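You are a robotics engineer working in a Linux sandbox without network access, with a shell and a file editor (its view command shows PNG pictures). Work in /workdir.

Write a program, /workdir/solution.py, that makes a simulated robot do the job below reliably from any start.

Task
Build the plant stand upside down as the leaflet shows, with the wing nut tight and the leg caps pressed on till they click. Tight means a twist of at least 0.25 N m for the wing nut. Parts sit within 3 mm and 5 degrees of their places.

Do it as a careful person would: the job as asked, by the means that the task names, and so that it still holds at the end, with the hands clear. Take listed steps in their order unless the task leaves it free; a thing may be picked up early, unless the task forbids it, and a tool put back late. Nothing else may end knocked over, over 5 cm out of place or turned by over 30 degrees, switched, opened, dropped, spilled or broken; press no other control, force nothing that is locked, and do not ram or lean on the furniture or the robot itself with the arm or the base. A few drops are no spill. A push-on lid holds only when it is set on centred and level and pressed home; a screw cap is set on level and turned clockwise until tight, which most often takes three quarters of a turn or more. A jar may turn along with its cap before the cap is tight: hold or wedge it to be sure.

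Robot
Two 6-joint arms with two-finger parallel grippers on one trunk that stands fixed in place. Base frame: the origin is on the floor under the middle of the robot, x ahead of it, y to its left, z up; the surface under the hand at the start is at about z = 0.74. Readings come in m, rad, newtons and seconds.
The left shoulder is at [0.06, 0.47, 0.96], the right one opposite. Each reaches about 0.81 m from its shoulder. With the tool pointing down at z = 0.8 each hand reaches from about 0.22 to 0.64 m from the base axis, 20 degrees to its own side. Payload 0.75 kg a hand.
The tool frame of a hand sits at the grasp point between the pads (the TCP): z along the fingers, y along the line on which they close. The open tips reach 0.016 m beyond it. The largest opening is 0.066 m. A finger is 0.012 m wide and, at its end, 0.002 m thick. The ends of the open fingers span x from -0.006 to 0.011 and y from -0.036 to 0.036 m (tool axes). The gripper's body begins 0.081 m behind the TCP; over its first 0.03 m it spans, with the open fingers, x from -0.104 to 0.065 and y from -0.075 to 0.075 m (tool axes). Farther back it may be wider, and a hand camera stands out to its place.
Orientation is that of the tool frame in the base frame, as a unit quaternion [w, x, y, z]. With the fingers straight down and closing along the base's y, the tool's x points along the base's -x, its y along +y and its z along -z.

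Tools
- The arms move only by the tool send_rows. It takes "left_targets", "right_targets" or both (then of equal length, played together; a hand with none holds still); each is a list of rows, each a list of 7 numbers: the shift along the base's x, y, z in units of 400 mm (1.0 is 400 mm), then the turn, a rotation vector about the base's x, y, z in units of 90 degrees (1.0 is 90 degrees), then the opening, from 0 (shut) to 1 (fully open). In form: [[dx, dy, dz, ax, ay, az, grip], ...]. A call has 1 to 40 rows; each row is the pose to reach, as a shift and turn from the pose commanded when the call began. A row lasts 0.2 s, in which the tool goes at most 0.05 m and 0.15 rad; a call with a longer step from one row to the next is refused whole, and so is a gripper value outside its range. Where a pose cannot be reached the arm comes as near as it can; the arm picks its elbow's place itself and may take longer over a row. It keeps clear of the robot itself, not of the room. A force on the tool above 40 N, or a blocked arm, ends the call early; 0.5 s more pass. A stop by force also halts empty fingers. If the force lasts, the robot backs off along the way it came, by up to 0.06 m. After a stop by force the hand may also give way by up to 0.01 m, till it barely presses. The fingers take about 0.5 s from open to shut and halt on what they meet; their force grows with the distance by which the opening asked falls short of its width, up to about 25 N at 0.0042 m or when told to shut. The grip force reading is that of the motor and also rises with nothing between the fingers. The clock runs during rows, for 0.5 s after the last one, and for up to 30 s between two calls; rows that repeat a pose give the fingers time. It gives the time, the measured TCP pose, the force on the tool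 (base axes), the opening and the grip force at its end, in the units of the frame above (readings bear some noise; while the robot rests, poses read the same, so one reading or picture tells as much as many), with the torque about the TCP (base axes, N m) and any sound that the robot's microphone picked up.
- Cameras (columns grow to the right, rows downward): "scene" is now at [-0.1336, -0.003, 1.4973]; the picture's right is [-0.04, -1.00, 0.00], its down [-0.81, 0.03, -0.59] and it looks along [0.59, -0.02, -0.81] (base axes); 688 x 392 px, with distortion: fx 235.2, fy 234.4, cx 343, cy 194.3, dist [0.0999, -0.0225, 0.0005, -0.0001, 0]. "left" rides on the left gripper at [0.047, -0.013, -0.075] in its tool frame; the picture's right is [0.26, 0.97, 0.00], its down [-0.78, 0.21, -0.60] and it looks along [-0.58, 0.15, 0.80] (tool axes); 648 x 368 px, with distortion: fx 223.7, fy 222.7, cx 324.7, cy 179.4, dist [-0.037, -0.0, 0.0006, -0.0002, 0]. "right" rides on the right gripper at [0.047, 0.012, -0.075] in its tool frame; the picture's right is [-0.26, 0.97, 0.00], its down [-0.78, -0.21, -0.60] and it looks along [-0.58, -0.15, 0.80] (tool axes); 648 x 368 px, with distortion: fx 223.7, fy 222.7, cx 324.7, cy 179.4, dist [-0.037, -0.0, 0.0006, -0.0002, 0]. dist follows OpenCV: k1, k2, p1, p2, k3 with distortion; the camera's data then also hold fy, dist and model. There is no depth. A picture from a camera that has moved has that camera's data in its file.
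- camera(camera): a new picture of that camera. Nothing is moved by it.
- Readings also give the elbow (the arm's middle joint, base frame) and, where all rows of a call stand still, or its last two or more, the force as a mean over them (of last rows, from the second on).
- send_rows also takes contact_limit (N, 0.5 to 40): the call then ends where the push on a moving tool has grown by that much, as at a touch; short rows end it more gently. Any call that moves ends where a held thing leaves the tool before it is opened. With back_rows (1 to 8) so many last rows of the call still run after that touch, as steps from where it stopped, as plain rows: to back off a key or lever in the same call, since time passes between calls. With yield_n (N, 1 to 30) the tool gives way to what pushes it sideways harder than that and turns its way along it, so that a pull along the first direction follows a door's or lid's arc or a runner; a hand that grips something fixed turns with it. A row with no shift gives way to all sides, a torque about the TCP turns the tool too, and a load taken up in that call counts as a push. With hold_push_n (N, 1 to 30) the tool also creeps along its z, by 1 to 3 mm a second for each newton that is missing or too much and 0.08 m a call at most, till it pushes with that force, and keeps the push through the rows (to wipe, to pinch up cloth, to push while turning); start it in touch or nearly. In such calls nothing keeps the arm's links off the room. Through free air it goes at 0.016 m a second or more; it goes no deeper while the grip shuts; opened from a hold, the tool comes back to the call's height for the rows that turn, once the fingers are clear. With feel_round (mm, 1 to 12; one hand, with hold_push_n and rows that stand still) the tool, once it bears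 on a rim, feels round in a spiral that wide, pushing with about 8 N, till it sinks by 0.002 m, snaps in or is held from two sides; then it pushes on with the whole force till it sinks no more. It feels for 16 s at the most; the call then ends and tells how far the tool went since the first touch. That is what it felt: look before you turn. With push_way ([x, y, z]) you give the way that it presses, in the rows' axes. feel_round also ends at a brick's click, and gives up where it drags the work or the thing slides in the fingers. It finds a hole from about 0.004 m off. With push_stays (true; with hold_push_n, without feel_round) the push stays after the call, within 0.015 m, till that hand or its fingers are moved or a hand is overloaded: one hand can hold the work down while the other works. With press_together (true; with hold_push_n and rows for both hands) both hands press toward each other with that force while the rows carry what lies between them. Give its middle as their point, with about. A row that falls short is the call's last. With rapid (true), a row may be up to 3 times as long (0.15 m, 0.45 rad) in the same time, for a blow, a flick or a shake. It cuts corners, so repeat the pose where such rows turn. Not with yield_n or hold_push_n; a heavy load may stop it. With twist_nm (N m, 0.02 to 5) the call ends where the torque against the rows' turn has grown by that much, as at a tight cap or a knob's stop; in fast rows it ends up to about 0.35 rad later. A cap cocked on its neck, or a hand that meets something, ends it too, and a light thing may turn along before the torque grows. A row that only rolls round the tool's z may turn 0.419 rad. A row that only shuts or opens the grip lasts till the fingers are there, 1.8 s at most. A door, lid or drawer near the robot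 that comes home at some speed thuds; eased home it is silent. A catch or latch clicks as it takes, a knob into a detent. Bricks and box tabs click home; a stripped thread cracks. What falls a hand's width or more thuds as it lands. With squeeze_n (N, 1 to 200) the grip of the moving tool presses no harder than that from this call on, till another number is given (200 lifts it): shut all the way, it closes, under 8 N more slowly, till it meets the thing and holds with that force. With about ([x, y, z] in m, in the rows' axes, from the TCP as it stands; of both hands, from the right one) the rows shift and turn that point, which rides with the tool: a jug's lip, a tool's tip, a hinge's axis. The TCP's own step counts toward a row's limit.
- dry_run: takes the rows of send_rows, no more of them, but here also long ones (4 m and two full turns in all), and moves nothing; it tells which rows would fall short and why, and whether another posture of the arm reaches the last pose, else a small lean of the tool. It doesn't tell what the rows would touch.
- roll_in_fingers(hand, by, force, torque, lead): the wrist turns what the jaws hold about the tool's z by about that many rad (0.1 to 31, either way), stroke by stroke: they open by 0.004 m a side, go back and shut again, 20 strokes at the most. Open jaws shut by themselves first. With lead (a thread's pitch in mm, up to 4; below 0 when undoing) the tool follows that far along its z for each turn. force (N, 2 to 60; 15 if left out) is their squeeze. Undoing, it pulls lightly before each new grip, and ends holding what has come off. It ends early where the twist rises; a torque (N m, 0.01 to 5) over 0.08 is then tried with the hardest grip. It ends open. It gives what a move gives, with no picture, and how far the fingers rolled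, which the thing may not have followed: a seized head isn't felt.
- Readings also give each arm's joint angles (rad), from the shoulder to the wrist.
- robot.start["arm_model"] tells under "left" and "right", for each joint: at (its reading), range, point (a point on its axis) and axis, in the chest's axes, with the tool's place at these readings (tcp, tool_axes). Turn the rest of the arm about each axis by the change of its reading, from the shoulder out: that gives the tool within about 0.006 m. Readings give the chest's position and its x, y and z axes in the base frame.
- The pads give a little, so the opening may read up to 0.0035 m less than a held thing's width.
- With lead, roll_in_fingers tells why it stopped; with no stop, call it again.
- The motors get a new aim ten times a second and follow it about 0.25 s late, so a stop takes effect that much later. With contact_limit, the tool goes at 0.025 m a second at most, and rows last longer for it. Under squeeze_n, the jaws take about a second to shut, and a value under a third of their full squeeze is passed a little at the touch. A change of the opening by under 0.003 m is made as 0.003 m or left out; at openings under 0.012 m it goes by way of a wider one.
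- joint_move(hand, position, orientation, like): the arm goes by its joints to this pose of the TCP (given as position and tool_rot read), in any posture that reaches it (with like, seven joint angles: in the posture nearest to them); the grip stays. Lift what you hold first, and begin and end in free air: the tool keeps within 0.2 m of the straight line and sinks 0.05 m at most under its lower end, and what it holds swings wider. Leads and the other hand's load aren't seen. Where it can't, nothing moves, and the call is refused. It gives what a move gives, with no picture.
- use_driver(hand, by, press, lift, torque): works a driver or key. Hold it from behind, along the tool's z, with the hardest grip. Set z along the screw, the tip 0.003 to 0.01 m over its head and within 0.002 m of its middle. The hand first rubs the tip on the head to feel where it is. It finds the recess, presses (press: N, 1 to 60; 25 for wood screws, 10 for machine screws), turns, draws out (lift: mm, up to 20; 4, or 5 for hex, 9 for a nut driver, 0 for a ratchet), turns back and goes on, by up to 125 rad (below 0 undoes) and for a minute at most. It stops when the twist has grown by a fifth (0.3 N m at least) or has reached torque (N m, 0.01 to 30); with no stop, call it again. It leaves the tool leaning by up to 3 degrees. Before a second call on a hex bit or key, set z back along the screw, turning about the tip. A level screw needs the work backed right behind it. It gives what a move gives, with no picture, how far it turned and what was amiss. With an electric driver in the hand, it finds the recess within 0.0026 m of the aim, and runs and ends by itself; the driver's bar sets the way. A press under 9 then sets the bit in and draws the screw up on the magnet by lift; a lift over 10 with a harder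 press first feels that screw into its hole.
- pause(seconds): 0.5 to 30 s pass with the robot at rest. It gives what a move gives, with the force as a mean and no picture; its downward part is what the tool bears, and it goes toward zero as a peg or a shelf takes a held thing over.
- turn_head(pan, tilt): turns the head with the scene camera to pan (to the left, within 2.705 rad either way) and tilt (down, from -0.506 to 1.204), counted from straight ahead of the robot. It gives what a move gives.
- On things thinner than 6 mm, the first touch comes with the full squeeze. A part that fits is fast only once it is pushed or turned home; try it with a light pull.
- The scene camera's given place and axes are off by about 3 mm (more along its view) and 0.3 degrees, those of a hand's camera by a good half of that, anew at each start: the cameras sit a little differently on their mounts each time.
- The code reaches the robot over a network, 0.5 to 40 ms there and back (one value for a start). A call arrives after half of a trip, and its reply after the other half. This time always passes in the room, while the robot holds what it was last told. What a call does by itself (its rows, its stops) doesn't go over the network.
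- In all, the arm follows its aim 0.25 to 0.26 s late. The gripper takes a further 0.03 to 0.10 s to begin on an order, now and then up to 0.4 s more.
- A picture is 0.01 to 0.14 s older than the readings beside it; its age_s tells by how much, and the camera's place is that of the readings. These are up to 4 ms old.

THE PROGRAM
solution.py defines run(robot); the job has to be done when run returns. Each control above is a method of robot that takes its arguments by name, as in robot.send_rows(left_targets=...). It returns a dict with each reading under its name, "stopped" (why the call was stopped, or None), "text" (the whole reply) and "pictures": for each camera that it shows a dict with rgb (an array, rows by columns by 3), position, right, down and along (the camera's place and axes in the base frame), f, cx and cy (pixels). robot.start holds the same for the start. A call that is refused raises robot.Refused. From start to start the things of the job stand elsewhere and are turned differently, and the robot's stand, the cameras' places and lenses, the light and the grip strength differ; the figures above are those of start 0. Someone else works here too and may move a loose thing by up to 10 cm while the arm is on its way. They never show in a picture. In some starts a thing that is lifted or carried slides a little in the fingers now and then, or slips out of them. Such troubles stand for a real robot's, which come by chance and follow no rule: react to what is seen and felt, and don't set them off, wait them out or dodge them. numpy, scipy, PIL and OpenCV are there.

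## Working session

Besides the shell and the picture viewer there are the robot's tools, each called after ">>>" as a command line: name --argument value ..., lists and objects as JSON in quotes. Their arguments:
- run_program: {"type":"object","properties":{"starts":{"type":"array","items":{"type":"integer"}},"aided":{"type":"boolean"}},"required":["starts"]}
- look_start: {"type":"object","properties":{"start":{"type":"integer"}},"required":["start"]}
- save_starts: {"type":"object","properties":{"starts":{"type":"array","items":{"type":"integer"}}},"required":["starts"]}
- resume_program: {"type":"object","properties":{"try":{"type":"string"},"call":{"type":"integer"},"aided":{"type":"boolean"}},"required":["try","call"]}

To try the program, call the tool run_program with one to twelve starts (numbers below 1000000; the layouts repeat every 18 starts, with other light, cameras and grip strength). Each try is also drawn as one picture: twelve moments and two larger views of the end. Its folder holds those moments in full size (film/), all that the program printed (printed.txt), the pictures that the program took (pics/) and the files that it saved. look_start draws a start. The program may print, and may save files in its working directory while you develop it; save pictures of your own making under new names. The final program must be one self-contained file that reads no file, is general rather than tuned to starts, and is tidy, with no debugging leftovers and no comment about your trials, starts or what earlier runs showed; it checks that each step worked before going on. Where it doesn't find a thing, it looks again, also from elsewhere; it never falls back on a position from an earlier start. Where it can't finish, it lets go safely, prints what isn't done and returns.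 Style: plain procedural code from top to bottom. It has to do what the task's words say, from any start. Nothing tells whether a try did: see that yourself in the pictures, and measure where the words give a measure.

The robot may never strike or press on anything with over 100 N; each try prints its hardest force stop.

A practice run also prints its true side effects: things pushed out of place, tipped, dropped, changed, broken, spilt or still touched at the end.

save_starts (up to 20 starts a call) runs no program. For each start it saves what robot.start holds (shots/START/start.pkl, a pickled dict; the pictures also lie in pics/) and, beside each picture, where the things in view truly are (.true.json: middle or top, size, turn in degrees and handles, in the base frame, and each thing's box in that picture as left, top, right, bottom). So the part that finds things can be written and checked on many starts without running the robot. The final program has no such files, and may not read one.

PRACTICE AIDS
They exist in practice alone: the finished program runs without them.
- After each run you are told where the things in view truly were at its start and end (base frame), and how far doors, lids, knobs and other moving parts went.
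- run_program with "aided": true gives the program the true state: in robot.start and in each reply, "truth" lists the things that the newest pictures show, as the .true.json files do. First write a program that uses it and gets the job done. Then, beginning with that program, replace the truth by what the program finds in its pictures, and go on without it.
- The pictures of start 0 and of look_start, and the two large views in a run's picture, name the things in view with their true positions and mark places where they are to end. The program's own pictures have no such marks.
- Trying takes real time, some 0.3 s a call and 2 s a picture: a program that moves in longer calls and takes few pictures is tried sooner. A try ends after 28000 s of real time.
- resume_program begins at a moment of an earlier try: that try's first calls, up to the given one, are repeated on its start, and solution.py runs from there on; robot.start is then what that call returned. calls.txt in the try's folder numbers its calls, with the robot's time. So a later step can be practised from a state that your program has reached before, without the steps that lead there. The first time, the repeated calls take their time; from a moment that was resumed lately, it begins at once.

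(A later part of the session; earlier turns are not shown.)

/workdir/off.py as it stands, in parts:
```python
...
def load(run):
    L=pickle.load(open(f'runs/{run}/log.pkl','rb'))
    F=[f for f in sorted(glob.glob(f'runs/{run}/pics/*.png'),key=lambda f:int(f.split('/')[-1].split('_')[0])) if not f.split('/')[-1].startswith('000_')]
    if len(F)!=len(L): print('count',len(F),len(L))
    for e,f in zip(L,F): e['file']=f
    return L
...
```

```bash
cd /workdir; cat src/p4_motion.py src/dbg.py
```

```text
# ---------------------------------------------------------------- moving an arm
# "wish" holds the true joint angles asked for, "offsets" turn readings into true angles.
# Gravity and friction leave each joint short of its aim, so the aim leads the wish by as
# much; "sides" tells which way each joint last went.

LINK_MASSES = (0.53, 0.54, 0.21)
FRICTION = np.array([2.6, 11.3, 6.0, 1.9, 3.4, 3.0]) * 1e-3
LOAD_FRICTION = np.array([0.0, 1.8, 0.4, 0.6, 0.3, 0.0]) * 1e-3
SOFTNESS = np.array([23.0, 5.3, 3.1, 17.7, 8.1, 84.0]) * 1e-3
MASS = dict(leg=0.63, disc=0.06, nut=0.02, cap=0.01, top=0.0)
BALANCE = dict(leg=(0.02, 0.02, 0.03, 1))


class Setback(Exception):
    """A step did not work and has to be taken up afresh."""


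def take_readings(job, reply):
    for hand in HANDS:
        job[hand].update(joints=np.delete(reply[hand + "_joint angles"], 2) * JOINT_SIGNS[hand],
                         opening=reply[hand + "_opening"], torque=np.array(reply[hand + "_wrist_torque"]),
                         force=np.array(reply.get(hand + "_mean force", reply[hand + "_ft_force"])))
    job["heard"] += "".join(line for line in reply["text"].splitlines() if line.startswith("heard"))
    for line in reply["text"].split("\n"):  #D
        if not line.startswith(("time", "left_", "right_", "left joints", "right joints", "chest", "head", "stops so far")): note("TEXT", line)  #D


def tool_pose(arm):
    return forward(arm["hand"], arm["joints"] + arm["offsets"])


def lead(arm, joints, sides):
    varied = joints + np.vstack([np.zeros(6), 1e-4 * np.eye(6)])
    poses = forward(arm["hand"], varied)
    moment = np.dot(LINK_MASSES, [UPPER_ARM * np.cos(varied[:, 1] + ELBOW_BEND), wrist_of(poses)[:, 2], poses[:, 2, 3]])
    if arm["load"] and arm["bearing"]:
        kind = arm["load"]["kind"]
        moment += MASS[kind] * (poses @ arm["hold"] @ BALANCE.get(kind, (0, 0, 0, 1)))[:, 2]
    torque = 9.81 * (moment[0] - moment[1:]) / 1e-4
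    return sides * (FRICTION + LOAD_FRICTION * np.abs(torque)) - SOFTNESS * torque


def take_charge(job, arm):
    """Command the arm to stay where it is, so that its aim is known."""
    arm.update(wish=arm["joints"] + arm["offsets"], sides=np.zeros(6))
    arm["aim"] = arm["joints"] + lead(arm, arm["wish"], arm["sides"])
    pose = forward(arm["hand"], arm["aim"])
    take_readings(job, job["robot"].joint_move(hand=arm["hand"], position=pose[:3, 3].tolist(),
                                               orientation=np.roll(Rotation.from_matrix(pose[:3, :3]).as_quat(), 1).tolist()))


def send_aims(job, arm, aims, pace=0.025, rest=2):
    """Run the arm through these joint aims, at most pace metres a row."""
    hand, track = arm["hand"], [arm["aim"]]
    for aim in aims:
        step = difference(*forward(hand, np.array([track[-1], aim])))
        count = int(1 + max(np.linalg.norm(step[:3]) / pace, np.linalg.norm(step[3:]) / 0.12, np.abs(aim - track[-1]).max() / 0.14))
        track += list(np.linspace(track[-1], aim, count + 1)[1:])
    track = track[1:] + track[-1:] * rest
    while track:
        part, track = np.array(track[:40]), track[40:]
        origin, poses = forward(hand, arm["aim"]), forward(hand, part)
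        rows = np.c_[(poses[:, :3, 3] - origin[:3, 3]) / 0.4, rotation_vector(poses[:, :3, :3] @ origin[:3, :3].T) / (np.pi / 2),
                     np.full(len(part), arm["grip"])]
        reply = job["robot"].send_rows(**{hand + "_targets": rows.tolist()})
        take_readings(job, reply)
        arm["aim"] = part[-1]
        if reply["stopped"]:
            arm.update(aim=arm["joints"].copy(), wish=arm["joints"] + arm["offsets"], sides=np.zeros(6))
            raise Setback(str(reply["stopped"]))


def follow(job, arm, track, pace=0.025, rest=2):
    """Move through these true joint angles. A joint that turns back first takes up its slack."""
    aims = []
    for joints in track:
        sides = np.where(np.abs(joints - arm["wish"]) > 5e-4, np.sign(joints - arm["wish"]), arm["sides"])
        if sides[1] != arm["sides"][1]:
            aims.append(arm["wish"] - arm["offsets"] + lead(arm, arm["wish"], sides * (0, 1, 0, 0, 0, 0) + arm["sides"] * (1, 0, 1, 1, 1, 1)))
        aims.append(joints - arm["offsets"] + lead(arm, joints, sides))
        arm.update(wish=joints, sides=sides)
    send_aims(job, arm, aims, pace, rest)


def glide(job, arm, goal, pace=0.02, afresh=False):
    """Move the tool in a straight line. What the arm lags now is made up for, unless it starts afresh."""
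    start = tool_pose(arm)
    if afresh:
        arm["wish"] = arm["joints"] + arm["offsets"]
    step = difference(start, goal)
    count = int(1 + max(np.linalg.norm(step[:3]) / 0.012, np.linalg.norm(step[3:]) / 0.1))
    poses = np.array([nudged(start, step * share) for share in np.linspace(0, 1, count + 1)[1:]])
    follow(job, arm, backward(arm["hand"], poses @ inverse(start) @ forward(arm["hand"], arm["wish"])), pace)


def steer(job, arm, goal, focus, height_spread=0.001, tilt_spread=0.008):
    """One small correction that brings the focus (tool frame) to its goal, sparing the joints that stick most."""
    poses = forward(arm["hand"], arm["joints"] + arm["offsets"] + np.vstack([np.zeros(6), 1e-4 * np.eye(6)]))
    errors = np.c_[apply(goal, focus[None]) - apply(poses, focus[None])[:, 0],
                   rotation_vector(goal[:3, :3] @ np.swapaxes(poses[:, :3, :3], 1, 2))]
    errors /= (0.0002, 0.0002, height_spread, tilt_spread, tilt_spread, 0.003)
    slopes = (errors[0] - errors[1:]).T / 1e-4
    step = np.linalg.solve(slopes.T @ slopes + trust(0.01, 0.006, 0.01, 0.01, 0.02, 0.05), slopes.T @ errors[0])
    if np.abs(step[1]) < 0.003 and step[1] * arm["sides"][1] < 0:
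        step = np.linalg.solve(slopes.T @ slopes + trust(0.01, 1e-6, 0.01, 0.01, 0.02, 0.05), slopes.T @ errors[0])
    follow(job, arm, [arm["wish"] + step], 0.02)


def settle(job, arm, goal, focus=TIP, within=0.001):
    """Close in on a pose by the joint readings."""
    for _ in range(4):
        pose = tool_pose(arm)
        error = (apply(goal, focus[None]) - apply(pose, focus[None]))[0]
        if np.linalg.norm(error * (1, 1, 0.6)) < within and np.linalg.norm(difference(pose, goal)[3:]) < 0.02:
            break
        steer(job, arm, goal, focus, 0.0005, 0.005)


def set_opening(job, arm, opening):
    grip = min(1.0, opening / FULL_OPENING)
    if grip != arm["grip"]:
        arm["grip"] = grip
        send_aims(job, arm, [], rest=4)


# ---------------------------------------------------------------- keeping clear

def obstacles(job, without=()):
    things = [thing for thing in job["things"] if thing["pose"] is not None and all(thing is not other for other in without)]
    return [(MODELS[thing["kind"]]["boxes"], thing["pose"]) for thing in things] + job["fixtures"]


def clearance(blocks, points):
    """For each set of points (sets, points, 3), the distance to the nearest box, up to 5 cm."""
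    gap = np.full(len(points), 0.05)
    low, high = points.min(1) - 0.05, points.max(1) + 0.05
    for boxes, pose in blocks:
        boxes = np.array(boxes)
        first, last = boxes[:, ::2].min(0), boxes[:, 1::2].max(0)
        middle, half = apply(pose, (first + last)[None] / 2)[0], np.abs(pose[:3, :3]) @ (last - first) / 2
        sets = np.flatnonzero(np.all((high > middle - half) & (low < middle + half), axis=1))
        local = apply(inverse(pose), points[sets])
        near = np.all((local > first - 0.05) & (local < last + 0.05), axis=-1)
        outside = np.maximum(boxes[:, ::2] - local[near][:, None], local[near][:, None] - boxes[:, 1::2])
        distance = np.linalg.norm(np.maximum(outside, 0), axis=-1) + np.minimum(outside.max(-1), 0)
        np.minimum.at(gap, sets[np.nonzero(near)[0]], distance.min(1))
    return gap


def room(blocks, poses, points):
    """Clearance of points that ride with the tool, from the table too."""
    placed = apply(poses, points)
    return np.minimum(clearance(blocks, placed), placed[..., 2].min(1) - TABLE)


def hand_points(arm):
    points = gripper_points(max(arm["opening"], arm["grip"] * FULL_OPENING))
    return np.vstack([points, apply(arm["hold"], MODELS[arm["load"]["kind"]]["points"])]) if arm["load"] else points


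def route(hand, start, goal, height, side, timing):
    """Joint angles along a way that rises, goes across by a point to one side, and sinks."""
    first, last = forward(hand, start), forward(hand, goal)
    level = max(first[2, 3], last[2, 3]) + height
    share = np.linspace(0, 1, 25)
    across = np.interp(share, (0.12, 0.88), (0, 1))
    turned = np.interp(share, timing, (0, 1))
    axes = forward(hand, start + turned[:, None] * (goal - start))[:, :3, :3]
    places = first[:3, 3] + across[:, None] * (last[:3, 3] - first[:3, 3]) + np.interp(across, (0, 0.4, 0.6, 1), (0, 1, 1, 0))[:, None] * side
    if height < 0:
        places[:, 2] = np.interp(share, (0.2, 0.45, 0.55, 0.8), (first[2, 3], *[min(first[2, 3], last[2, 3])] * 2, last[2, 3]))
    else:
        places[:, 2] = np.interp(share, (0, 0.12, 0.88, 1), (first[2, 3], level, level, last[2, 3]))
    wrists = places - HAND_LENGTH * axes[..., 2] - SHOULDER[hand]
    widest = np.sqrt(np.maximum(0.6 ** 2 - wrists[:, 2] ** 2, 0.01))
    radius = np.linalg.norm(wrists[:, :2], axis=1)
    wrists[:, :2] *= (np.clip(radius, 0.2, widest) / radius)[:, None]
    track = backward(hand, frame(axes, SHOULDER[hand] + wrists + HAND_LENGTH * axes[..., 2]))
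    track[0], track[-1] = start, goal
    return track


def find_way(job, arm, goal):
    """The cheapest way with room to spare; a load is carried low."""
    hand, blocks, points = arm["hand"], obstacles(job, [arm["load"]]), hand_points(arm)
    start, end = arm["joints"] + arm["offsets"], backward(hand, goal)
    sides = [np.zeros(3)] + [reach * about(2, angle)[:, 0] for reach in (0.06, 0.13) for angle in np.arange(8) * np.pi / 4]
    options = [(max(height, -0.01) * (3 if arm["load"] else 0.3) + np.linalg.norm(side) + 0.01 * k, height, side, timing)
               for height in (-1, 0, 0.015, 0.035, 0.07, 0.11, 0.15, 0.2) for side in sides
               for k, timing in enumerate([(0.12, 0.88), (0.42, 0.58), (0.12, 0.4), (0.6, 0.88)])]
    ends = room(blocks, forward(hand, np.array([start, end])), points)
    best = (-np.inf, None)
    for _, height, side, timing in sorted(options, key=lambda option: option[0]):
        track = route(hand, start, end, height, side, timing)
        if np.abs(np.diff(track, axis=0)).max() > 1.6 or np.any((track < JOINT_LOW - 0.06) | (track > JOINT_HIGH + 0.06)):
            continue
        for parts in (1, 4):
            steps = np.linspace(0, len(track) - 1, parts * (len(track) - 1) + 1)
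            poses = forward(hand, np.array([np.interp(steps, np.arange(len(track)), joint) for joint in track.T]).T)
            gone = np.linalg.norm(poses[:, None, :3] - poses[[0, -1], :3], axis=2) @ (0.05, 0.05, 0.05, 1)
            wanted = np.minimum((ends - 0.003 + 0.15 * gone).min(1), 0.012 if arm["load"] else 0.025)
            spare = (room(blocks, poses, points) - wanted).min()
            if spare < min(best[0], 0):
                break
        else:
            best = (spare, track)
            if spare >= 0:
                break
    if best[0] < -0.007:
        raise Setback("there is no free way for the %s arm" % hand)
    if best[0] < 0: note("way", hand, round(best[0], 4), height, side.round(2), timing)  #D
    return best[1]


def travel(job, arm, goal):
    track = find_way(job, arm, goal)
    kept = [track[0]]
    for joints in track[1:-1]:
        if np.abs(joints - kept[-1]).max() > 0.04:
            kept.append(joints)
    follow(job, arm, kept[1:] + [track[-1]], 0.025 if arm["load"] else 0.04)


def park(job, arm):
    """Fold the arm beside its shoulder, out of the scene camera's view."""
    outward = np.sign(SHOULDER[arm["hand"]][1]) * 0.55
    goal = frame(pointing_down(outward), SHOULDER[arm["hand"]] + about(2, outward) @ (0.25, 0, 0.06))
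    if np.linalg.norm(tool_pose(arm)[:3, 3] - goal[:3, 3]) > 0.04:
        travel(job, arm, goal)


import pickle, time
LOG = []
def note(*a):
    print(*a)
def record(job, arm, picture):
    LOG.append(dict(n=len(LOG), hand=arm and arm["hand"], arm=arm and {k: (v.copy() if hasattr(v, "copy") else v) for k, v in arm.items()},
                    things=[dict(t) for t in job["things"]], picture={k: v for k, v in picture.items() if k != "rgb"}))
def save_log():
    pickle.dump(LOG, open("log.pkl", "wb"))
def truth_pose(t):
    R = about(2, np.radians(t['yaw'])); c = np.array(t['centre'], float); c[2] = t['foot_top_z'][0]
    if 'top' in t['name']: c[2] += 0.02
    if 'gold' in t['name']: c += R @ [-0.04, -0.04, 0]
    return frame(R, c)
KINDS = {'oak top': 'top', 'short gold leg': 'leg', 'clamp disc': 'disc', 'wing nut': 'nut', 'leg cap': 'cap'}
def truth_things(truth):
    out = []
    for t in truth:
        if t['name'] in KINDS:
            P = truth_pose(t)
            if not any(o['kind'] == KINDS[t['name']] and apart(o['pose'], P) < 0.003 for o in out):
                out.append(dict(kind=KINDS[t['name']], pose=P, fitted=False))
    return out
np.set_printoptions(precision=4, suppress=True, linewidth=200)
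```

```bash
cd /workdir; cat src/x1.py src/x5.py src/x7.py | cut -c1-260; cat src/x8.py off.py mont.py
```

```text
def mm(x): return (np.array(x)*1000).round(1)
def begin(robot):
    job = dict(robot=robot, heard="", fixtures=[], things=truth_things(robot.start['truth']))
    job['top'] = [t for t in job['things'] if t['kind']=='top'][0]
    for hand in HANDS: job[hand] = dict(hand=hand, offsets=np.zeros(6), mount=CAMERA_MOUNT[hand], grip=1.0, load=None, hold=None, bearing=False)
    take_readings(job, robot.start)
    for hand in HANDS: note('mount', calibrate_mount(job[hand], robot.start['pictures'][hand]))
    leaf = [t for t in robot.start['truth'] if t['name']=='leaflet']
    job['fixtures'] = [([centred_box(0.21,0.1,0,0.1),centred_box(0.21,0.05,0,0.27)], upright(*l['centre'][:2], TABLE, np.radians(l['yaw']))) for l in leaf[:1]]
    for hand in HANDS: take_charge(job, job[hand])
    return job
def relook(job, arm, thing, span=0.12):
    view = hand_view(job, arm)
    base = levelled(thing['pose'], thing['pose'][2,3])
    fit = fit_standing(job, view, thing, base)
    if not convincing(fit):
        note('  searching', fit['count'], round(fit['share'],2))
        fit = search_near(job, view, thing, span, 3.2)
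    note('  look', thing['kind'], fit['count'], round(fit['share'],2), mm(difference(base, fit['pose'])))
    thing['pose'] = levelled(fit['pose'], base[2,3])
    return fit['pose']
def fit_held(job, arm, view, loose=1):
    P = inverse(arm['mount']) @ arm['hold']
    fit = refine(view, MODELS[arm['load']['kind']], P, trust(0.004,0.004,0.004,0.05,0.05,0.05))
    new = arm['mount'] @ fit['pose']
    note('  held', fit['count'], round(fit['share'],2), mm(difference(arm['hold'], new)))
    arm['hold'] = new
def grab(job, arm, thing, grasp, opening, up=0.04, lift=0.012):
    set_opening(job, arm, 0.066)
    travel(job, arm, shifted(thing['pose'] @ grasp, UP*up))
    for _ in range(3):
        old = thing['pose']; seen = relook(job, arm, thing)
        if apart(old, seen) < 0.002: break
        if apart(old, seen) > 0.02: travel(job, arm, shifted(thing['pose'] @ grasp, UP*up))
        else: glide(job, arm, shifted(thing['pose'] @ grasp, UP*up))
    seen = levelled(seen, seen[2,3])
    set_opening(job, arm, opening)
    glide(job, arm, seen @ grasp); settle(job, arm, seen @ grasp)
    note('  at grasp', mm(difference(seen @ grasp, tool_pose(arm))))
    set_opening(job, arm, 0)
    note('  shut', arm['opening'], mm(difference(seen @ grasp, tool_pose(arm))))
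    arm['load'] = thing; arm['hold'] = inverse(tool_pose(arm)) @ seen
    fit_held(job, arm, hand_view(job, arm))
    if lift:
        arm['bearing'] = True; goal = shifted(tool_pose(arm), UP*lift)
        glide(job, arm, goal, afresh=True); note('  lifted', mm(difference(goal, tool_pose(arm))), arm['force'])
        fit_held(job, arm, hand_view(job, arm))
def servo(job, arm, target, seat, heights, focus):
    for height in heights:
        for k in range(5):
            view = hand_view(job, arm)
            fit_held(job, arm, view)
            fit = fit_standing(job, view, target, target['pose'], (4,2.5,1.5,1,1))
            if not convincing(fit):
                note('  searching', fit['count'], round(fit['share'],2)); fit = search_near(job, view, target, 0.12, 0.6)
            target['pose'] = levelled(fit['pose'], target['pose'][2,3])
            goal = shifted(fit['pose'] @ seat, UP*height)
            f = frame(np.eye(3), focus)
            err = difference(goal @ f, tool_pose(arm) @ arm['hold'] @ f)
            note(' servo', height, fit['count'], round(fit['share'],2), 'err', mm(err), 'lag', mm(arm['wish']-arm['offsets']-arm['joints']))
            if np.hypot(*err[:2]) < 0.0005 and abs(err[5]) < 0.006 and abs(err[2]) < 0.003: break
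            if np.abs(err[:3]).max() > 0.008: glide(job, arm, goal @ inverse(arm['hold']))
            else: steer(job, arm, goal @ inverse(arm['hold']), apply(arm['hold'], focus[None])[0], 0.001, 0.008)
    return fit['pose']
def push_down(job, arm, target, seat, focus, steps, step=0.003, look=3):
    start = tool_pose(arm)
    for k in range(1, steps+1):
        glide(job, arm, shifted(tool_pose(arm), -UP*step))
        note(' push', k, 'moved', mm(tool_pose(arm)[:3,3]-start[:3,3]), 'F', arm['force'].round(1), 'op', arm['opening'])
        if k % look == 0:
            view = hand_view(job, arm); fit_held(job, arm, view)
            fit = fit_standing(job, view, target, target['pose'], (4,2.5,1.5,1,1)); f = frame(np.eye(3), focus)
            note('   rel', fit['count'], round(fit['share'],2), mm(difference(fit['pose'] @ seat @ f, tool_pose(arm) @ arm['hold'] @ f)))
def let_go(job, arm, pose, opening, up=0.05):
    arm.update(bearing=False, wish=arm['joints']+arm['offsets'], sides=np.zeros(6))
    follow(job, arm, [arm['wish']])
    set_opening(job, arm, opening)
    arm['load']['pose'] = pose; arm['load'] = None
    glide(job, arm, shifted(tool_pose(arm), UP*up), afresh=True)
def leg_seat(k): return frame(about(2, k*np.pi/2), (0,0,0)) @ upright(-POST_AT, -POST_AT, 0)
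def do_leg(job, arm, leg, k):
    top = job['top']; hand = arm['hand']; best = None
    for pitch in (0, 0.15, 0.3, 0.45):
      for sg in (1,-1):
        for yaw in range(4):
            R = pointing_down(yaw*np.pi/2, pitch*sg); g = frame(R, np.array([0,0,0.098]) - R @ TIP)
            P = np.array([leg['pose'] @ g, shifted(leg['pose'] @ g, UP*0.04), shifted(top['pose'] @ leg_seat(k) @ g, UP*0.035)])
            cost = pitch + (0 if yaw in (1,2) else 0.4)
            if reachable(hand, P).all() and (best is None or cost < best[0]): best = (cost, g, yaw, pitch*sg)
    note('LEG', hand, k, best[2:])
    grab(job, arm, leg, best[1], 0.04)
    travel(job, arm, shifted(top['pose'] @ leg_seat(k), UP*0.03) @ inverse(arm['hold']))
    focus = np.array([0.038,0.038,0])
    servo(job, arm, top, leg_seat(k), (0.022, 0.015), focus)
    push_down(job, arm, top, leg_seat(k), focus, 7)
    let_go(job, arm, top['pose'] @ leg_seat(k), 0.04)
    relook(job, arm, leg); leg['fitted'] = True
def run(robot):
    job = begin(robot)
    try:
        for hand in HANDS: park(job, job[hand])
        for hand in HANDS:
            arm = job[hand]; calibrate_arm(job, arm)
            sg = 1 if hand=='left' else -1
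            legs = sorted([t for t in job['things'] if t['kind']=='leg' and sg*(t['pose'][1,3]-job['top']['pose'][1,3])>0 and not t['fitted']], key=lambda t:-t['pose'][0,3])
            ks = sorted(sorted(range(4), key=lambda k:-sg*(job['top']['pose']@leg_seat(k))[1,3])[:2], key=lambda k:-(job['top']['pose']@leg_seat(k))[0,3])
            for leg,k in zip(legs,ks): do_leg(job, arm, leg, k)
            park(job, arm)
    finally:
        save_log()
def show(job, arm, tag, ref):
    note(tag, mm(tool_pose(arm)[:3,3]-ref[:3,3]), 'F', arm['force'].round(1), 'T', arm['torque'].round(2), 'op', arm['opening'], job['heard'])
def servo2(job, arm, target, seat, heights, focus, yaw_free=False):
    for height in heights:
        for k in range(4):
            view = hand_view(job, arm)
            fit_held(job, arm, view)
            fit = fit_standing(job, view, target, target['pose'], (4,2.5,1.5,1,1))
            if not convincing(fit):
                note('  searching', fit['count'], round(fit['share'],2)); fit = search_near(job, view, target, 0.12, 0.6)
            target['pose'] = levelled(fit['pose'], target['pose'][2,3])
            goal = shifted(fit['pose'] @ seat, UP*height)
            held = tool_pose(arm) @ arm['hold']
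            if yaw_free: goal = goal @ upright(0,0,0,yaw_of(inverse(goal) @ held))
            err = difference(goal, held)
            note(' servo', height, fit['count'], round(fit['share'],2), 'err', mm(err))
            if np.hypot(*err[:2]) < 0.0006 and abs(err[5]) < 0.015 and abs(err[2]) < 0.002: break
            if np.abs(err[:3]).max() > 0.008: glide(job, arm, goal @ inverse(arm['hold']))
            settle(job, arm, goal @ inverse(arm['hold']), apply(arm['hold'], focus[None])[0], 0.0005)
    return goal @ inverse(arm['hold'])
def sink(job, arm, goal, focus, steps, step=0.002, fmax=8):
    ref = tool_pose(arm)
    for k in range(steps):
        g = goal.copy(); g[2,3] = tool_pose(arm)[2,3] - step
        steer(job, arm, g, apply(arm['hold'], focus[None])[0], 0.0005, 0.008)
        show(job, arm, '  sink', ref)
        if arm['force'][2] > fmax: break
def grasp_for(hand, thing, seatpose, z, yaws, pitches=(0,), x=TIP):
    best = None
    for pitch in pitches:
        for yaw in yaws:
            R = pointing_down(yaw, pitch); g = frame(R, np.array([0,0,z]) - R @ x)
            P = np.array([thing['pose'] @ g, shifted(thing['pose'] @ g, UP*0.04)] + ([shifted(seatpose @ g, UP*0.035)] if seatpose is not None else []))
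            cost = abs(pitch)*5 + np.abs(backward(hand, P)[:,5]).max()
            if reachable(hand, P).all() and (best is None or cost < best[0]): best = (cost, g)
    return best[1]
def exp_nut(job):
    arm = job['left']; top = job['top']; calibrate_arm(job, arm)
    disc, nut = [[t for t in job['things'] if t['kind']==k][0] for k in ('disc','nut')]
    O = np.zeros(3)
    g = grasp_for('left', disc, None, 0.006, np.arange(12)*np.pi/6)
    grab(job, arm, disc, g, 0.05)
    head = np.arctan2(*(top['pose'][:3,3]-SHOULDER['left'])[1::-1])
    at = lambda z, yaw: frame(pointing_down(head+yaw), top['pose'][:3,3] + UP*z)
    travel(job, arm, at(0.07, 0))
    goal = servo2(job, arm, top, np.eye(4), (0.036, 0.032), O, True)
    sink(job, arm, goal, O, 22, fmax=3)
    let_go(job, arm, top['pose'].copy(), 0.05); relook(job, arm, disc)
    g = grasp_for('left', nut, None, 0.003, (0, np.pi), x=np.array([0,0,0.016]))
    grab(job, arm, nut, g, 0.04)
    travel(job, arm, at(0.07, 1.5))
    goal = servo2(job, arm, top, np.eye(4), (0.036, 0.031), O, True)
    sink(job, arm, goal, O, 8, 0.0015, fmax=3)
    hand_view(job, arm)
    ref = tool_pose(arm); arm['load'] = None; tight = False
    for stroke in range(8):
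        for k in range(6):
            w = arm['wish'].copy(); w[5] += np.pi/6
            follow(job, arm, [w]); show(job, arm, ' turn %d %d lag %d' % (stroke, k, 1000*(arm['aim'][5]-arm['joints'][5])), ref)
            if abs(arm['torque'][2]) > 0.3: tight = True; break
            if k % 2 and arm['force'][2] < 2: glide(job, arm, shifted(tool_pose(arm), -UP*0.0007))
        hand_view(job, arm)
        if tight: break
        set_opening(job, arm, 0.066); show(job, arm, ' open', ref)
        w = arm['wish'].copy(); w[5] -= np.pi
        follow(job, arm, [w]); hand_view(job, arm)
        set_opening(job, arm, 0); show(job, arm, ' shut', ref)
    set_opening(job, arm, 0.066); glide(job, arm, shifted(tool_pose(arm), UP*0.05), afresh=True); hand_view(job, arm)
def exp_cap(job):
    arm = job['right']; calibrate_arm(job, arm); O = np.zeros(3)
    near = lambda kind: sorted([t for t in job['things'] if t['kind']==kind], key=lambda t: np.linalg.norm(t['pose'][:3,3]-SHOULDER['right']))
    for leg, cap in list(zip(near('leg'), near('cap')))[:2]:
        g = grasp_for('right', cap, None, 0.009, np.arange(4)*np.pi/2)
        grab(job, arm, cap, g, 0.045)
        seats = [upright(0,0,POST_HEIGHT,k*np.pi/2) for k in range(4)]
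        ok = [s for s in seats if reachable('right', shifted(leg['pose']@s, UP*0.03) @ inverse(arm['hold']))]
        if not ok: note('no reach'); let_go(job, arm, cap['pose'], 0.045); continue
        seat = min(ok, key=lambda s: (s @ inverse(arm['hold']))[:2,0] @ (1,1))
        travel(job, arm, shifted(leg['pose'] @ seat, UP*0.03) @ inverse(arm['hold']))
        goal = servo2(job, arm, leg, seat, (0.012, 0.004), O)
        sink(job, arm, goal, O, 14, fmax=6); view = hand_view(job, arm); fit_held(job, arm, view)
        sink(job, arm, goal, O, 10, 0.003, fmax=30); view = hand_view(job, arm); fit_held(job, arm, view)
        let_go(job, arm, tool_pose(arm) @ arm['hold'], 0.045); relook(job, arm, cap)
def exp_drag(job):
    arm = job['left']; top = job['top']; calibrate_arm(job, arm)
    head = np.arctan2(*(top['pose'][:3,3]-SHOULDER['left'])[1::-1]) - yaw_of(top['pose'])
    g = grasp_for('left', top, None, 0.010, [head], (0,0.15,0.3,0.45,0.6))
    grab(job, arm, top, g, 0.04, lift=0); ref = tool_pose(arm)
    for d in [(-0.02,0,0)]*4 + [(0,-0.02,0)]*3 + [(0,0.02,0)]*1:
        glide(job, arm, shifted(tool_pose(arm), np.array(d)), 0.01); show(job, arm, ' drag', ref)
    fit_held(job, arm, hand_view(job, arm))
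    let_go(job, arm, levelled(tool_pose(arm) @ arm['hold'], 0.76), 0.04); relook(job, arm, top); park(job, arm)
    arm = job['right']; calibrate_arm(job, arm)
    leg = max([t for t in job['things'] if t['kind']=='leg' and t['pose'][1,3]<0], key=lambda t: np.linalg.norm(t['pose'][:3,3]-SHOULDER['right']))
    g = grasp_for('right', leg, None, 0.05, np.arange(4)*np.pi/2, (0,-0.2,-0.4,-0.6,-0.75,-0.9, 0.9))
    note('grasp', g.round(2).tolist())
    grab(job, arm, leg, g, 0.045, up=0.03, lift=0); ref = tool_pose(arm)
    for d in [(-0.012,-0.02,0)]*6:
        glide(job, arm, shifted(tool_pose(arm), np.array(d)), 0.01); show(job, arm, ' drag', ref)
    fit_held(job, arm, hand_view(job, arm))
    let_go(job, arm, levelled(tool_pose(arm) @ arm['hold'], 0.74), 0.045, 0.03); relook(job, arm, leg)
def run(robot):
    job = begin(robot); x = job['top']['pose'][0,3]
    try:
        for hand in HANDS: park(job, job[hand])
        (exp_nut if x < 0.395 else exp_cap if x < 0.43 else exp_drag)(job)
    finally:
        save_log()

import base64
STATE = pickle.loads(base64.b64decode("gASV2QsAAAAAAAB9lCiMA2FybZR9lCiMBGhhbmSUjARsZWZ0lIwHb2Zmc2V0c5SMFm51bXB5Ll9jb3JlLm11bHRpYXJyYXmUjAxfcmVjb25zdHJ1Y3SUk5SMBW51bXB5lIwHbmRhcnJheZSTlEsAhZRDAWKUh5RSlChLAUsGhZRoCYwFZHR5cGWUk5SMAmY4lImIh5RSlChLA4wBPJROTk5K/////
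def run(robot):
    job = dict(robot=robot, heard="", fixtures=[], things=STATE['things'], left=STATE['arm'], right=dict(hand='right', load=None))
    job['top'] = top = [t for t in job['things'] if t['kind']=='top'][0]; arm = job['left']; take_readings(job, robot.start)
    nut = [t for t in job['things'] if t['kind']=='nut'][0]
    note(robot.start.keys())
    try:
        relook(job, arm, top)
        nut['pose'] = upright(*top['pose'][:2,3], 0.7817, np.radians(56)); seen = relook(job, arm, nut)
        tight = False
        for stroke in range(9):
            z = seen[2,3]; yaw = yaw_of(seen)
            opts = [frame(pointing_down(yaw + k*np.pi), (*seen[:2,3], z+0.004+0.016)) for k in (0,1)]
            goal = min(opts, key=lambda P: abs(backward('left', P)[5]+1.4))
            if stroke == 0: travel(job, arm, shifted(goal, UP*0.04))
            else: follow(job, arm, [np.r_[arm['wish'][:5], backward('left', goal)[5]]])
            glide(job, arm, goal); settle(job, arm, goal, np.array([0,0,0.016])); set_opening(job, arm, 0.028); ref = tool_pose(arm)
            out = []
            for k in range(26):
                w = arm['wish'].copy(); w[5] += 0.15; follow(job, arm, [w]); out.append(round(float(arm['torque'][2]),2))
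                if abs(arm['torque'][2]) > 0.2: tight = True; break
            note(stroke, out); show(job, arm, 'end', ref); hand_view(job, arm)
            if tight:
                for k in range(25):
                    show(job, arm, ' q %d lag %d' % (1000*arm['joints'][5], 1000*(arm['aim'][5]-arm['joints'][5])), ref)
                    if abs(arm['torque'][2]) > 1.3: break
                    w = arm['wish'].copy(); w[5] += 0.03; follow(job, arm, [w])
                hand_view(job, arm)
                w = arm['wish'].copy(); w[5] -= 0.5; follow(job, arm, [w]); set_opening(job, arm, 0.066); relook(job, arm, nut)
                break
            set_opening(job, arm, 0.066)
            nut['pose'] = upright(*seen[:2,3], z-0.00075, yaw); seen = relook(job, arm, nut); note('z', seen[2,3])
    finally:
        save_log()
def run(robot):
    job = begin(robot)
    for hand in HANDS: park(job, job[hand])
    robot.turn_head(pan=0.0, tilt=0.95)
    reply = robot.camera(camera='scene')
    pickle.dump(dict(truth=reply['truth'], start=robot.start['truth'], picture=reply['pictures']['scene']), open('survey.pkl','wb'))
from lib import *
from mont import mont, loadpics
import glob, json
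def mm(x): return (np.array(x)*1000).round(1)
def load(run):
    L=pickle.load(open(f'runs/{run}/log.pkl','rb'))
    F=[f for f in sorted(glob.glob(f'runs/{run}/pics/*.png'),key=lambda f:int(f.split('/')[-1].split('_')[0])) if not f.split('/')[-1].startswith('000_')]
    if len(F)!=len(L): print('count',len(F),len(L))
    for e,f in zip(L,F): e['file']=f
    return L
def restore(e):
    p=dict(e['picture']); p['rgb']=cv2.imread(e['file'])[...,::-1].copy()
    job=dict(things=e['things'],fixtures=[],left=dict(load=None),right=dict(load=None))
    job['top']=next((t for t in e['things'] if t['kind']=='top'),None)
    if e['arm'] is None:
        v=make_view(p); v['rgb']=p['rgb']; return job,None,v
    arm=dict(e['arm']); job[arm['hand']]=arm
    if arm['load']: arm['load']=min([t for t in e['things'] if t['kind']==arm['load']['kind'] and t['pose'] is not None],key=lambda t:np.abs(t['pose']-arm['load']['pose']).sum())
    v=make_view(p,tool_pose(arm)@arm['mount']); v['blind']=finger_mask(v,arm['mount'],arm['opening']); v['rgb']=p['rgb']
    return job,arm,v
def draw(v,items,s=2,gamma=0.7):
    im=cv2.resize((255*(v['rgb'][...,::-1]/255.)**gamma).astype(np.uint8),None,fx=s,fy=s,interpolation=cv2.INTER_CUBIC)
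    for model,pose,others in items:
        P,uv,n=visible_edges(v,model,pose,others)
        if len(P)==0: continue
        o,st=nearest_edges(v,uv,n,1)
        for p,a,b in zip(uv,o,st):
            cv2.circle(im,(int((p[0]+.5)*s*16-8),int((p[1]+.5)*s*16-8)),14,(0,255,0) if abs(a)<1 and b>0.06 else (0,0,255),-1,cv2.LINE_AA,4)
    return im
import cv2,numpy as np,sys
def mont(files,out,cols=2,s=1.0,rot=False,gamma=1.0,crop=None):
    ims=[]
    for f in files:
        i=cv2.imread(f) if isinstance(f,str) else f
        if crop: i=i[crop[1]:crop[3],crop[0]:crop[2]]
        if rot: i=i[::-1,::-1]
        if gamma!=1: i=(255*(i/255.)**gamma).astype(np.uint8)
        if s!=1: i=cv2.resize(i,None,fx=s,fy=s,interpolation=cv2.INTER_CUBIC if s>1 else cv2.INTER_AREA)
        ims.append(np.ascontiguousarray(i))
    H=max(i.shape[0] for i in ims);W=max(i.shape[1] for i in ims)
    ims=[cv2.copyMakeBorder(i,0,H-i.shape[0],0,W-i.shape[1],cv2.BORDER_CONSTANT) for i in ims]
    while len(ims)%cols: ims.append(ims[0]*0)
    cv2.imwrite(out,np.vstack([np.hstack(ims[i:i+cols]) for i in range(0,len(ims),cols)]))
import json,glob,os
def loadpics(run):
    out=[]
    for f in sorted(glob.glob(f'runs/{run}/pics/*.png')):
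        p=json.load(open(f[:-4]+'.json')); p['rgb']=cv2.imread(f)[...,::-1].copy(); p['name']=os.path.basename(f)[:-4]
        for k in ('position','right','down','along','dist'): p[k]=np.array(p[k],float)
        out.append(p)
    return out
```

```bash
cd /workdir; cat > sv.py <<'E'
import pickle,glob,numpy as np,cv2
def surveys():
    out={}
    for f in sorted(glob.glob('runs/01[78]_start*/survey.pkl')):
        s=int(f.split('start')[1].split('/')[0]); out[s]=pickle.load(open(f,'rb'))
    return out
if __name__=='__main__':
    S=surveys()
    ims=[]
    for s,d in S.items():
        im=np.array(d['picture']['rgb'])[..., ::-1].copy()
        cv2.putText(im,str(s),(5,20),0,0.7,(0,0,255),2); ims.append(im)
    print(len(ims), d.keys(), {k:v for k,v in d['picture'].items() if k!='rgb'})
    for k in range(3):
        cv2.imwrite(f'v/sv{k}.png',np.vstack([np.hstack(ims[6*k+2*r:6*k+2*r+2]) for r in range(3)]))
E
python sv.py
```

```text
18 dict_keys(['truth', 'start', 'picture']) {'position': array([-1.3420e-01,  1.0000e-04,  1.4965e+00]), 'right': array([ 0.0014, -1.    ,  0.    ]), 'down': array([-0.8122, -0.0012, -0.5834]), 'along': array([ 5.834e-01,  8.000e-04, -8.122e-01]), 'f': 226.2, 'cx': 343.0, 'cy': 194.3, 'fy': 225.5, 'dist': array([ 0.0999, -0.0225,  0.0005, -0.0001,  0.    ]), 'model': 'radial', 'age_s': 0.02}
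```

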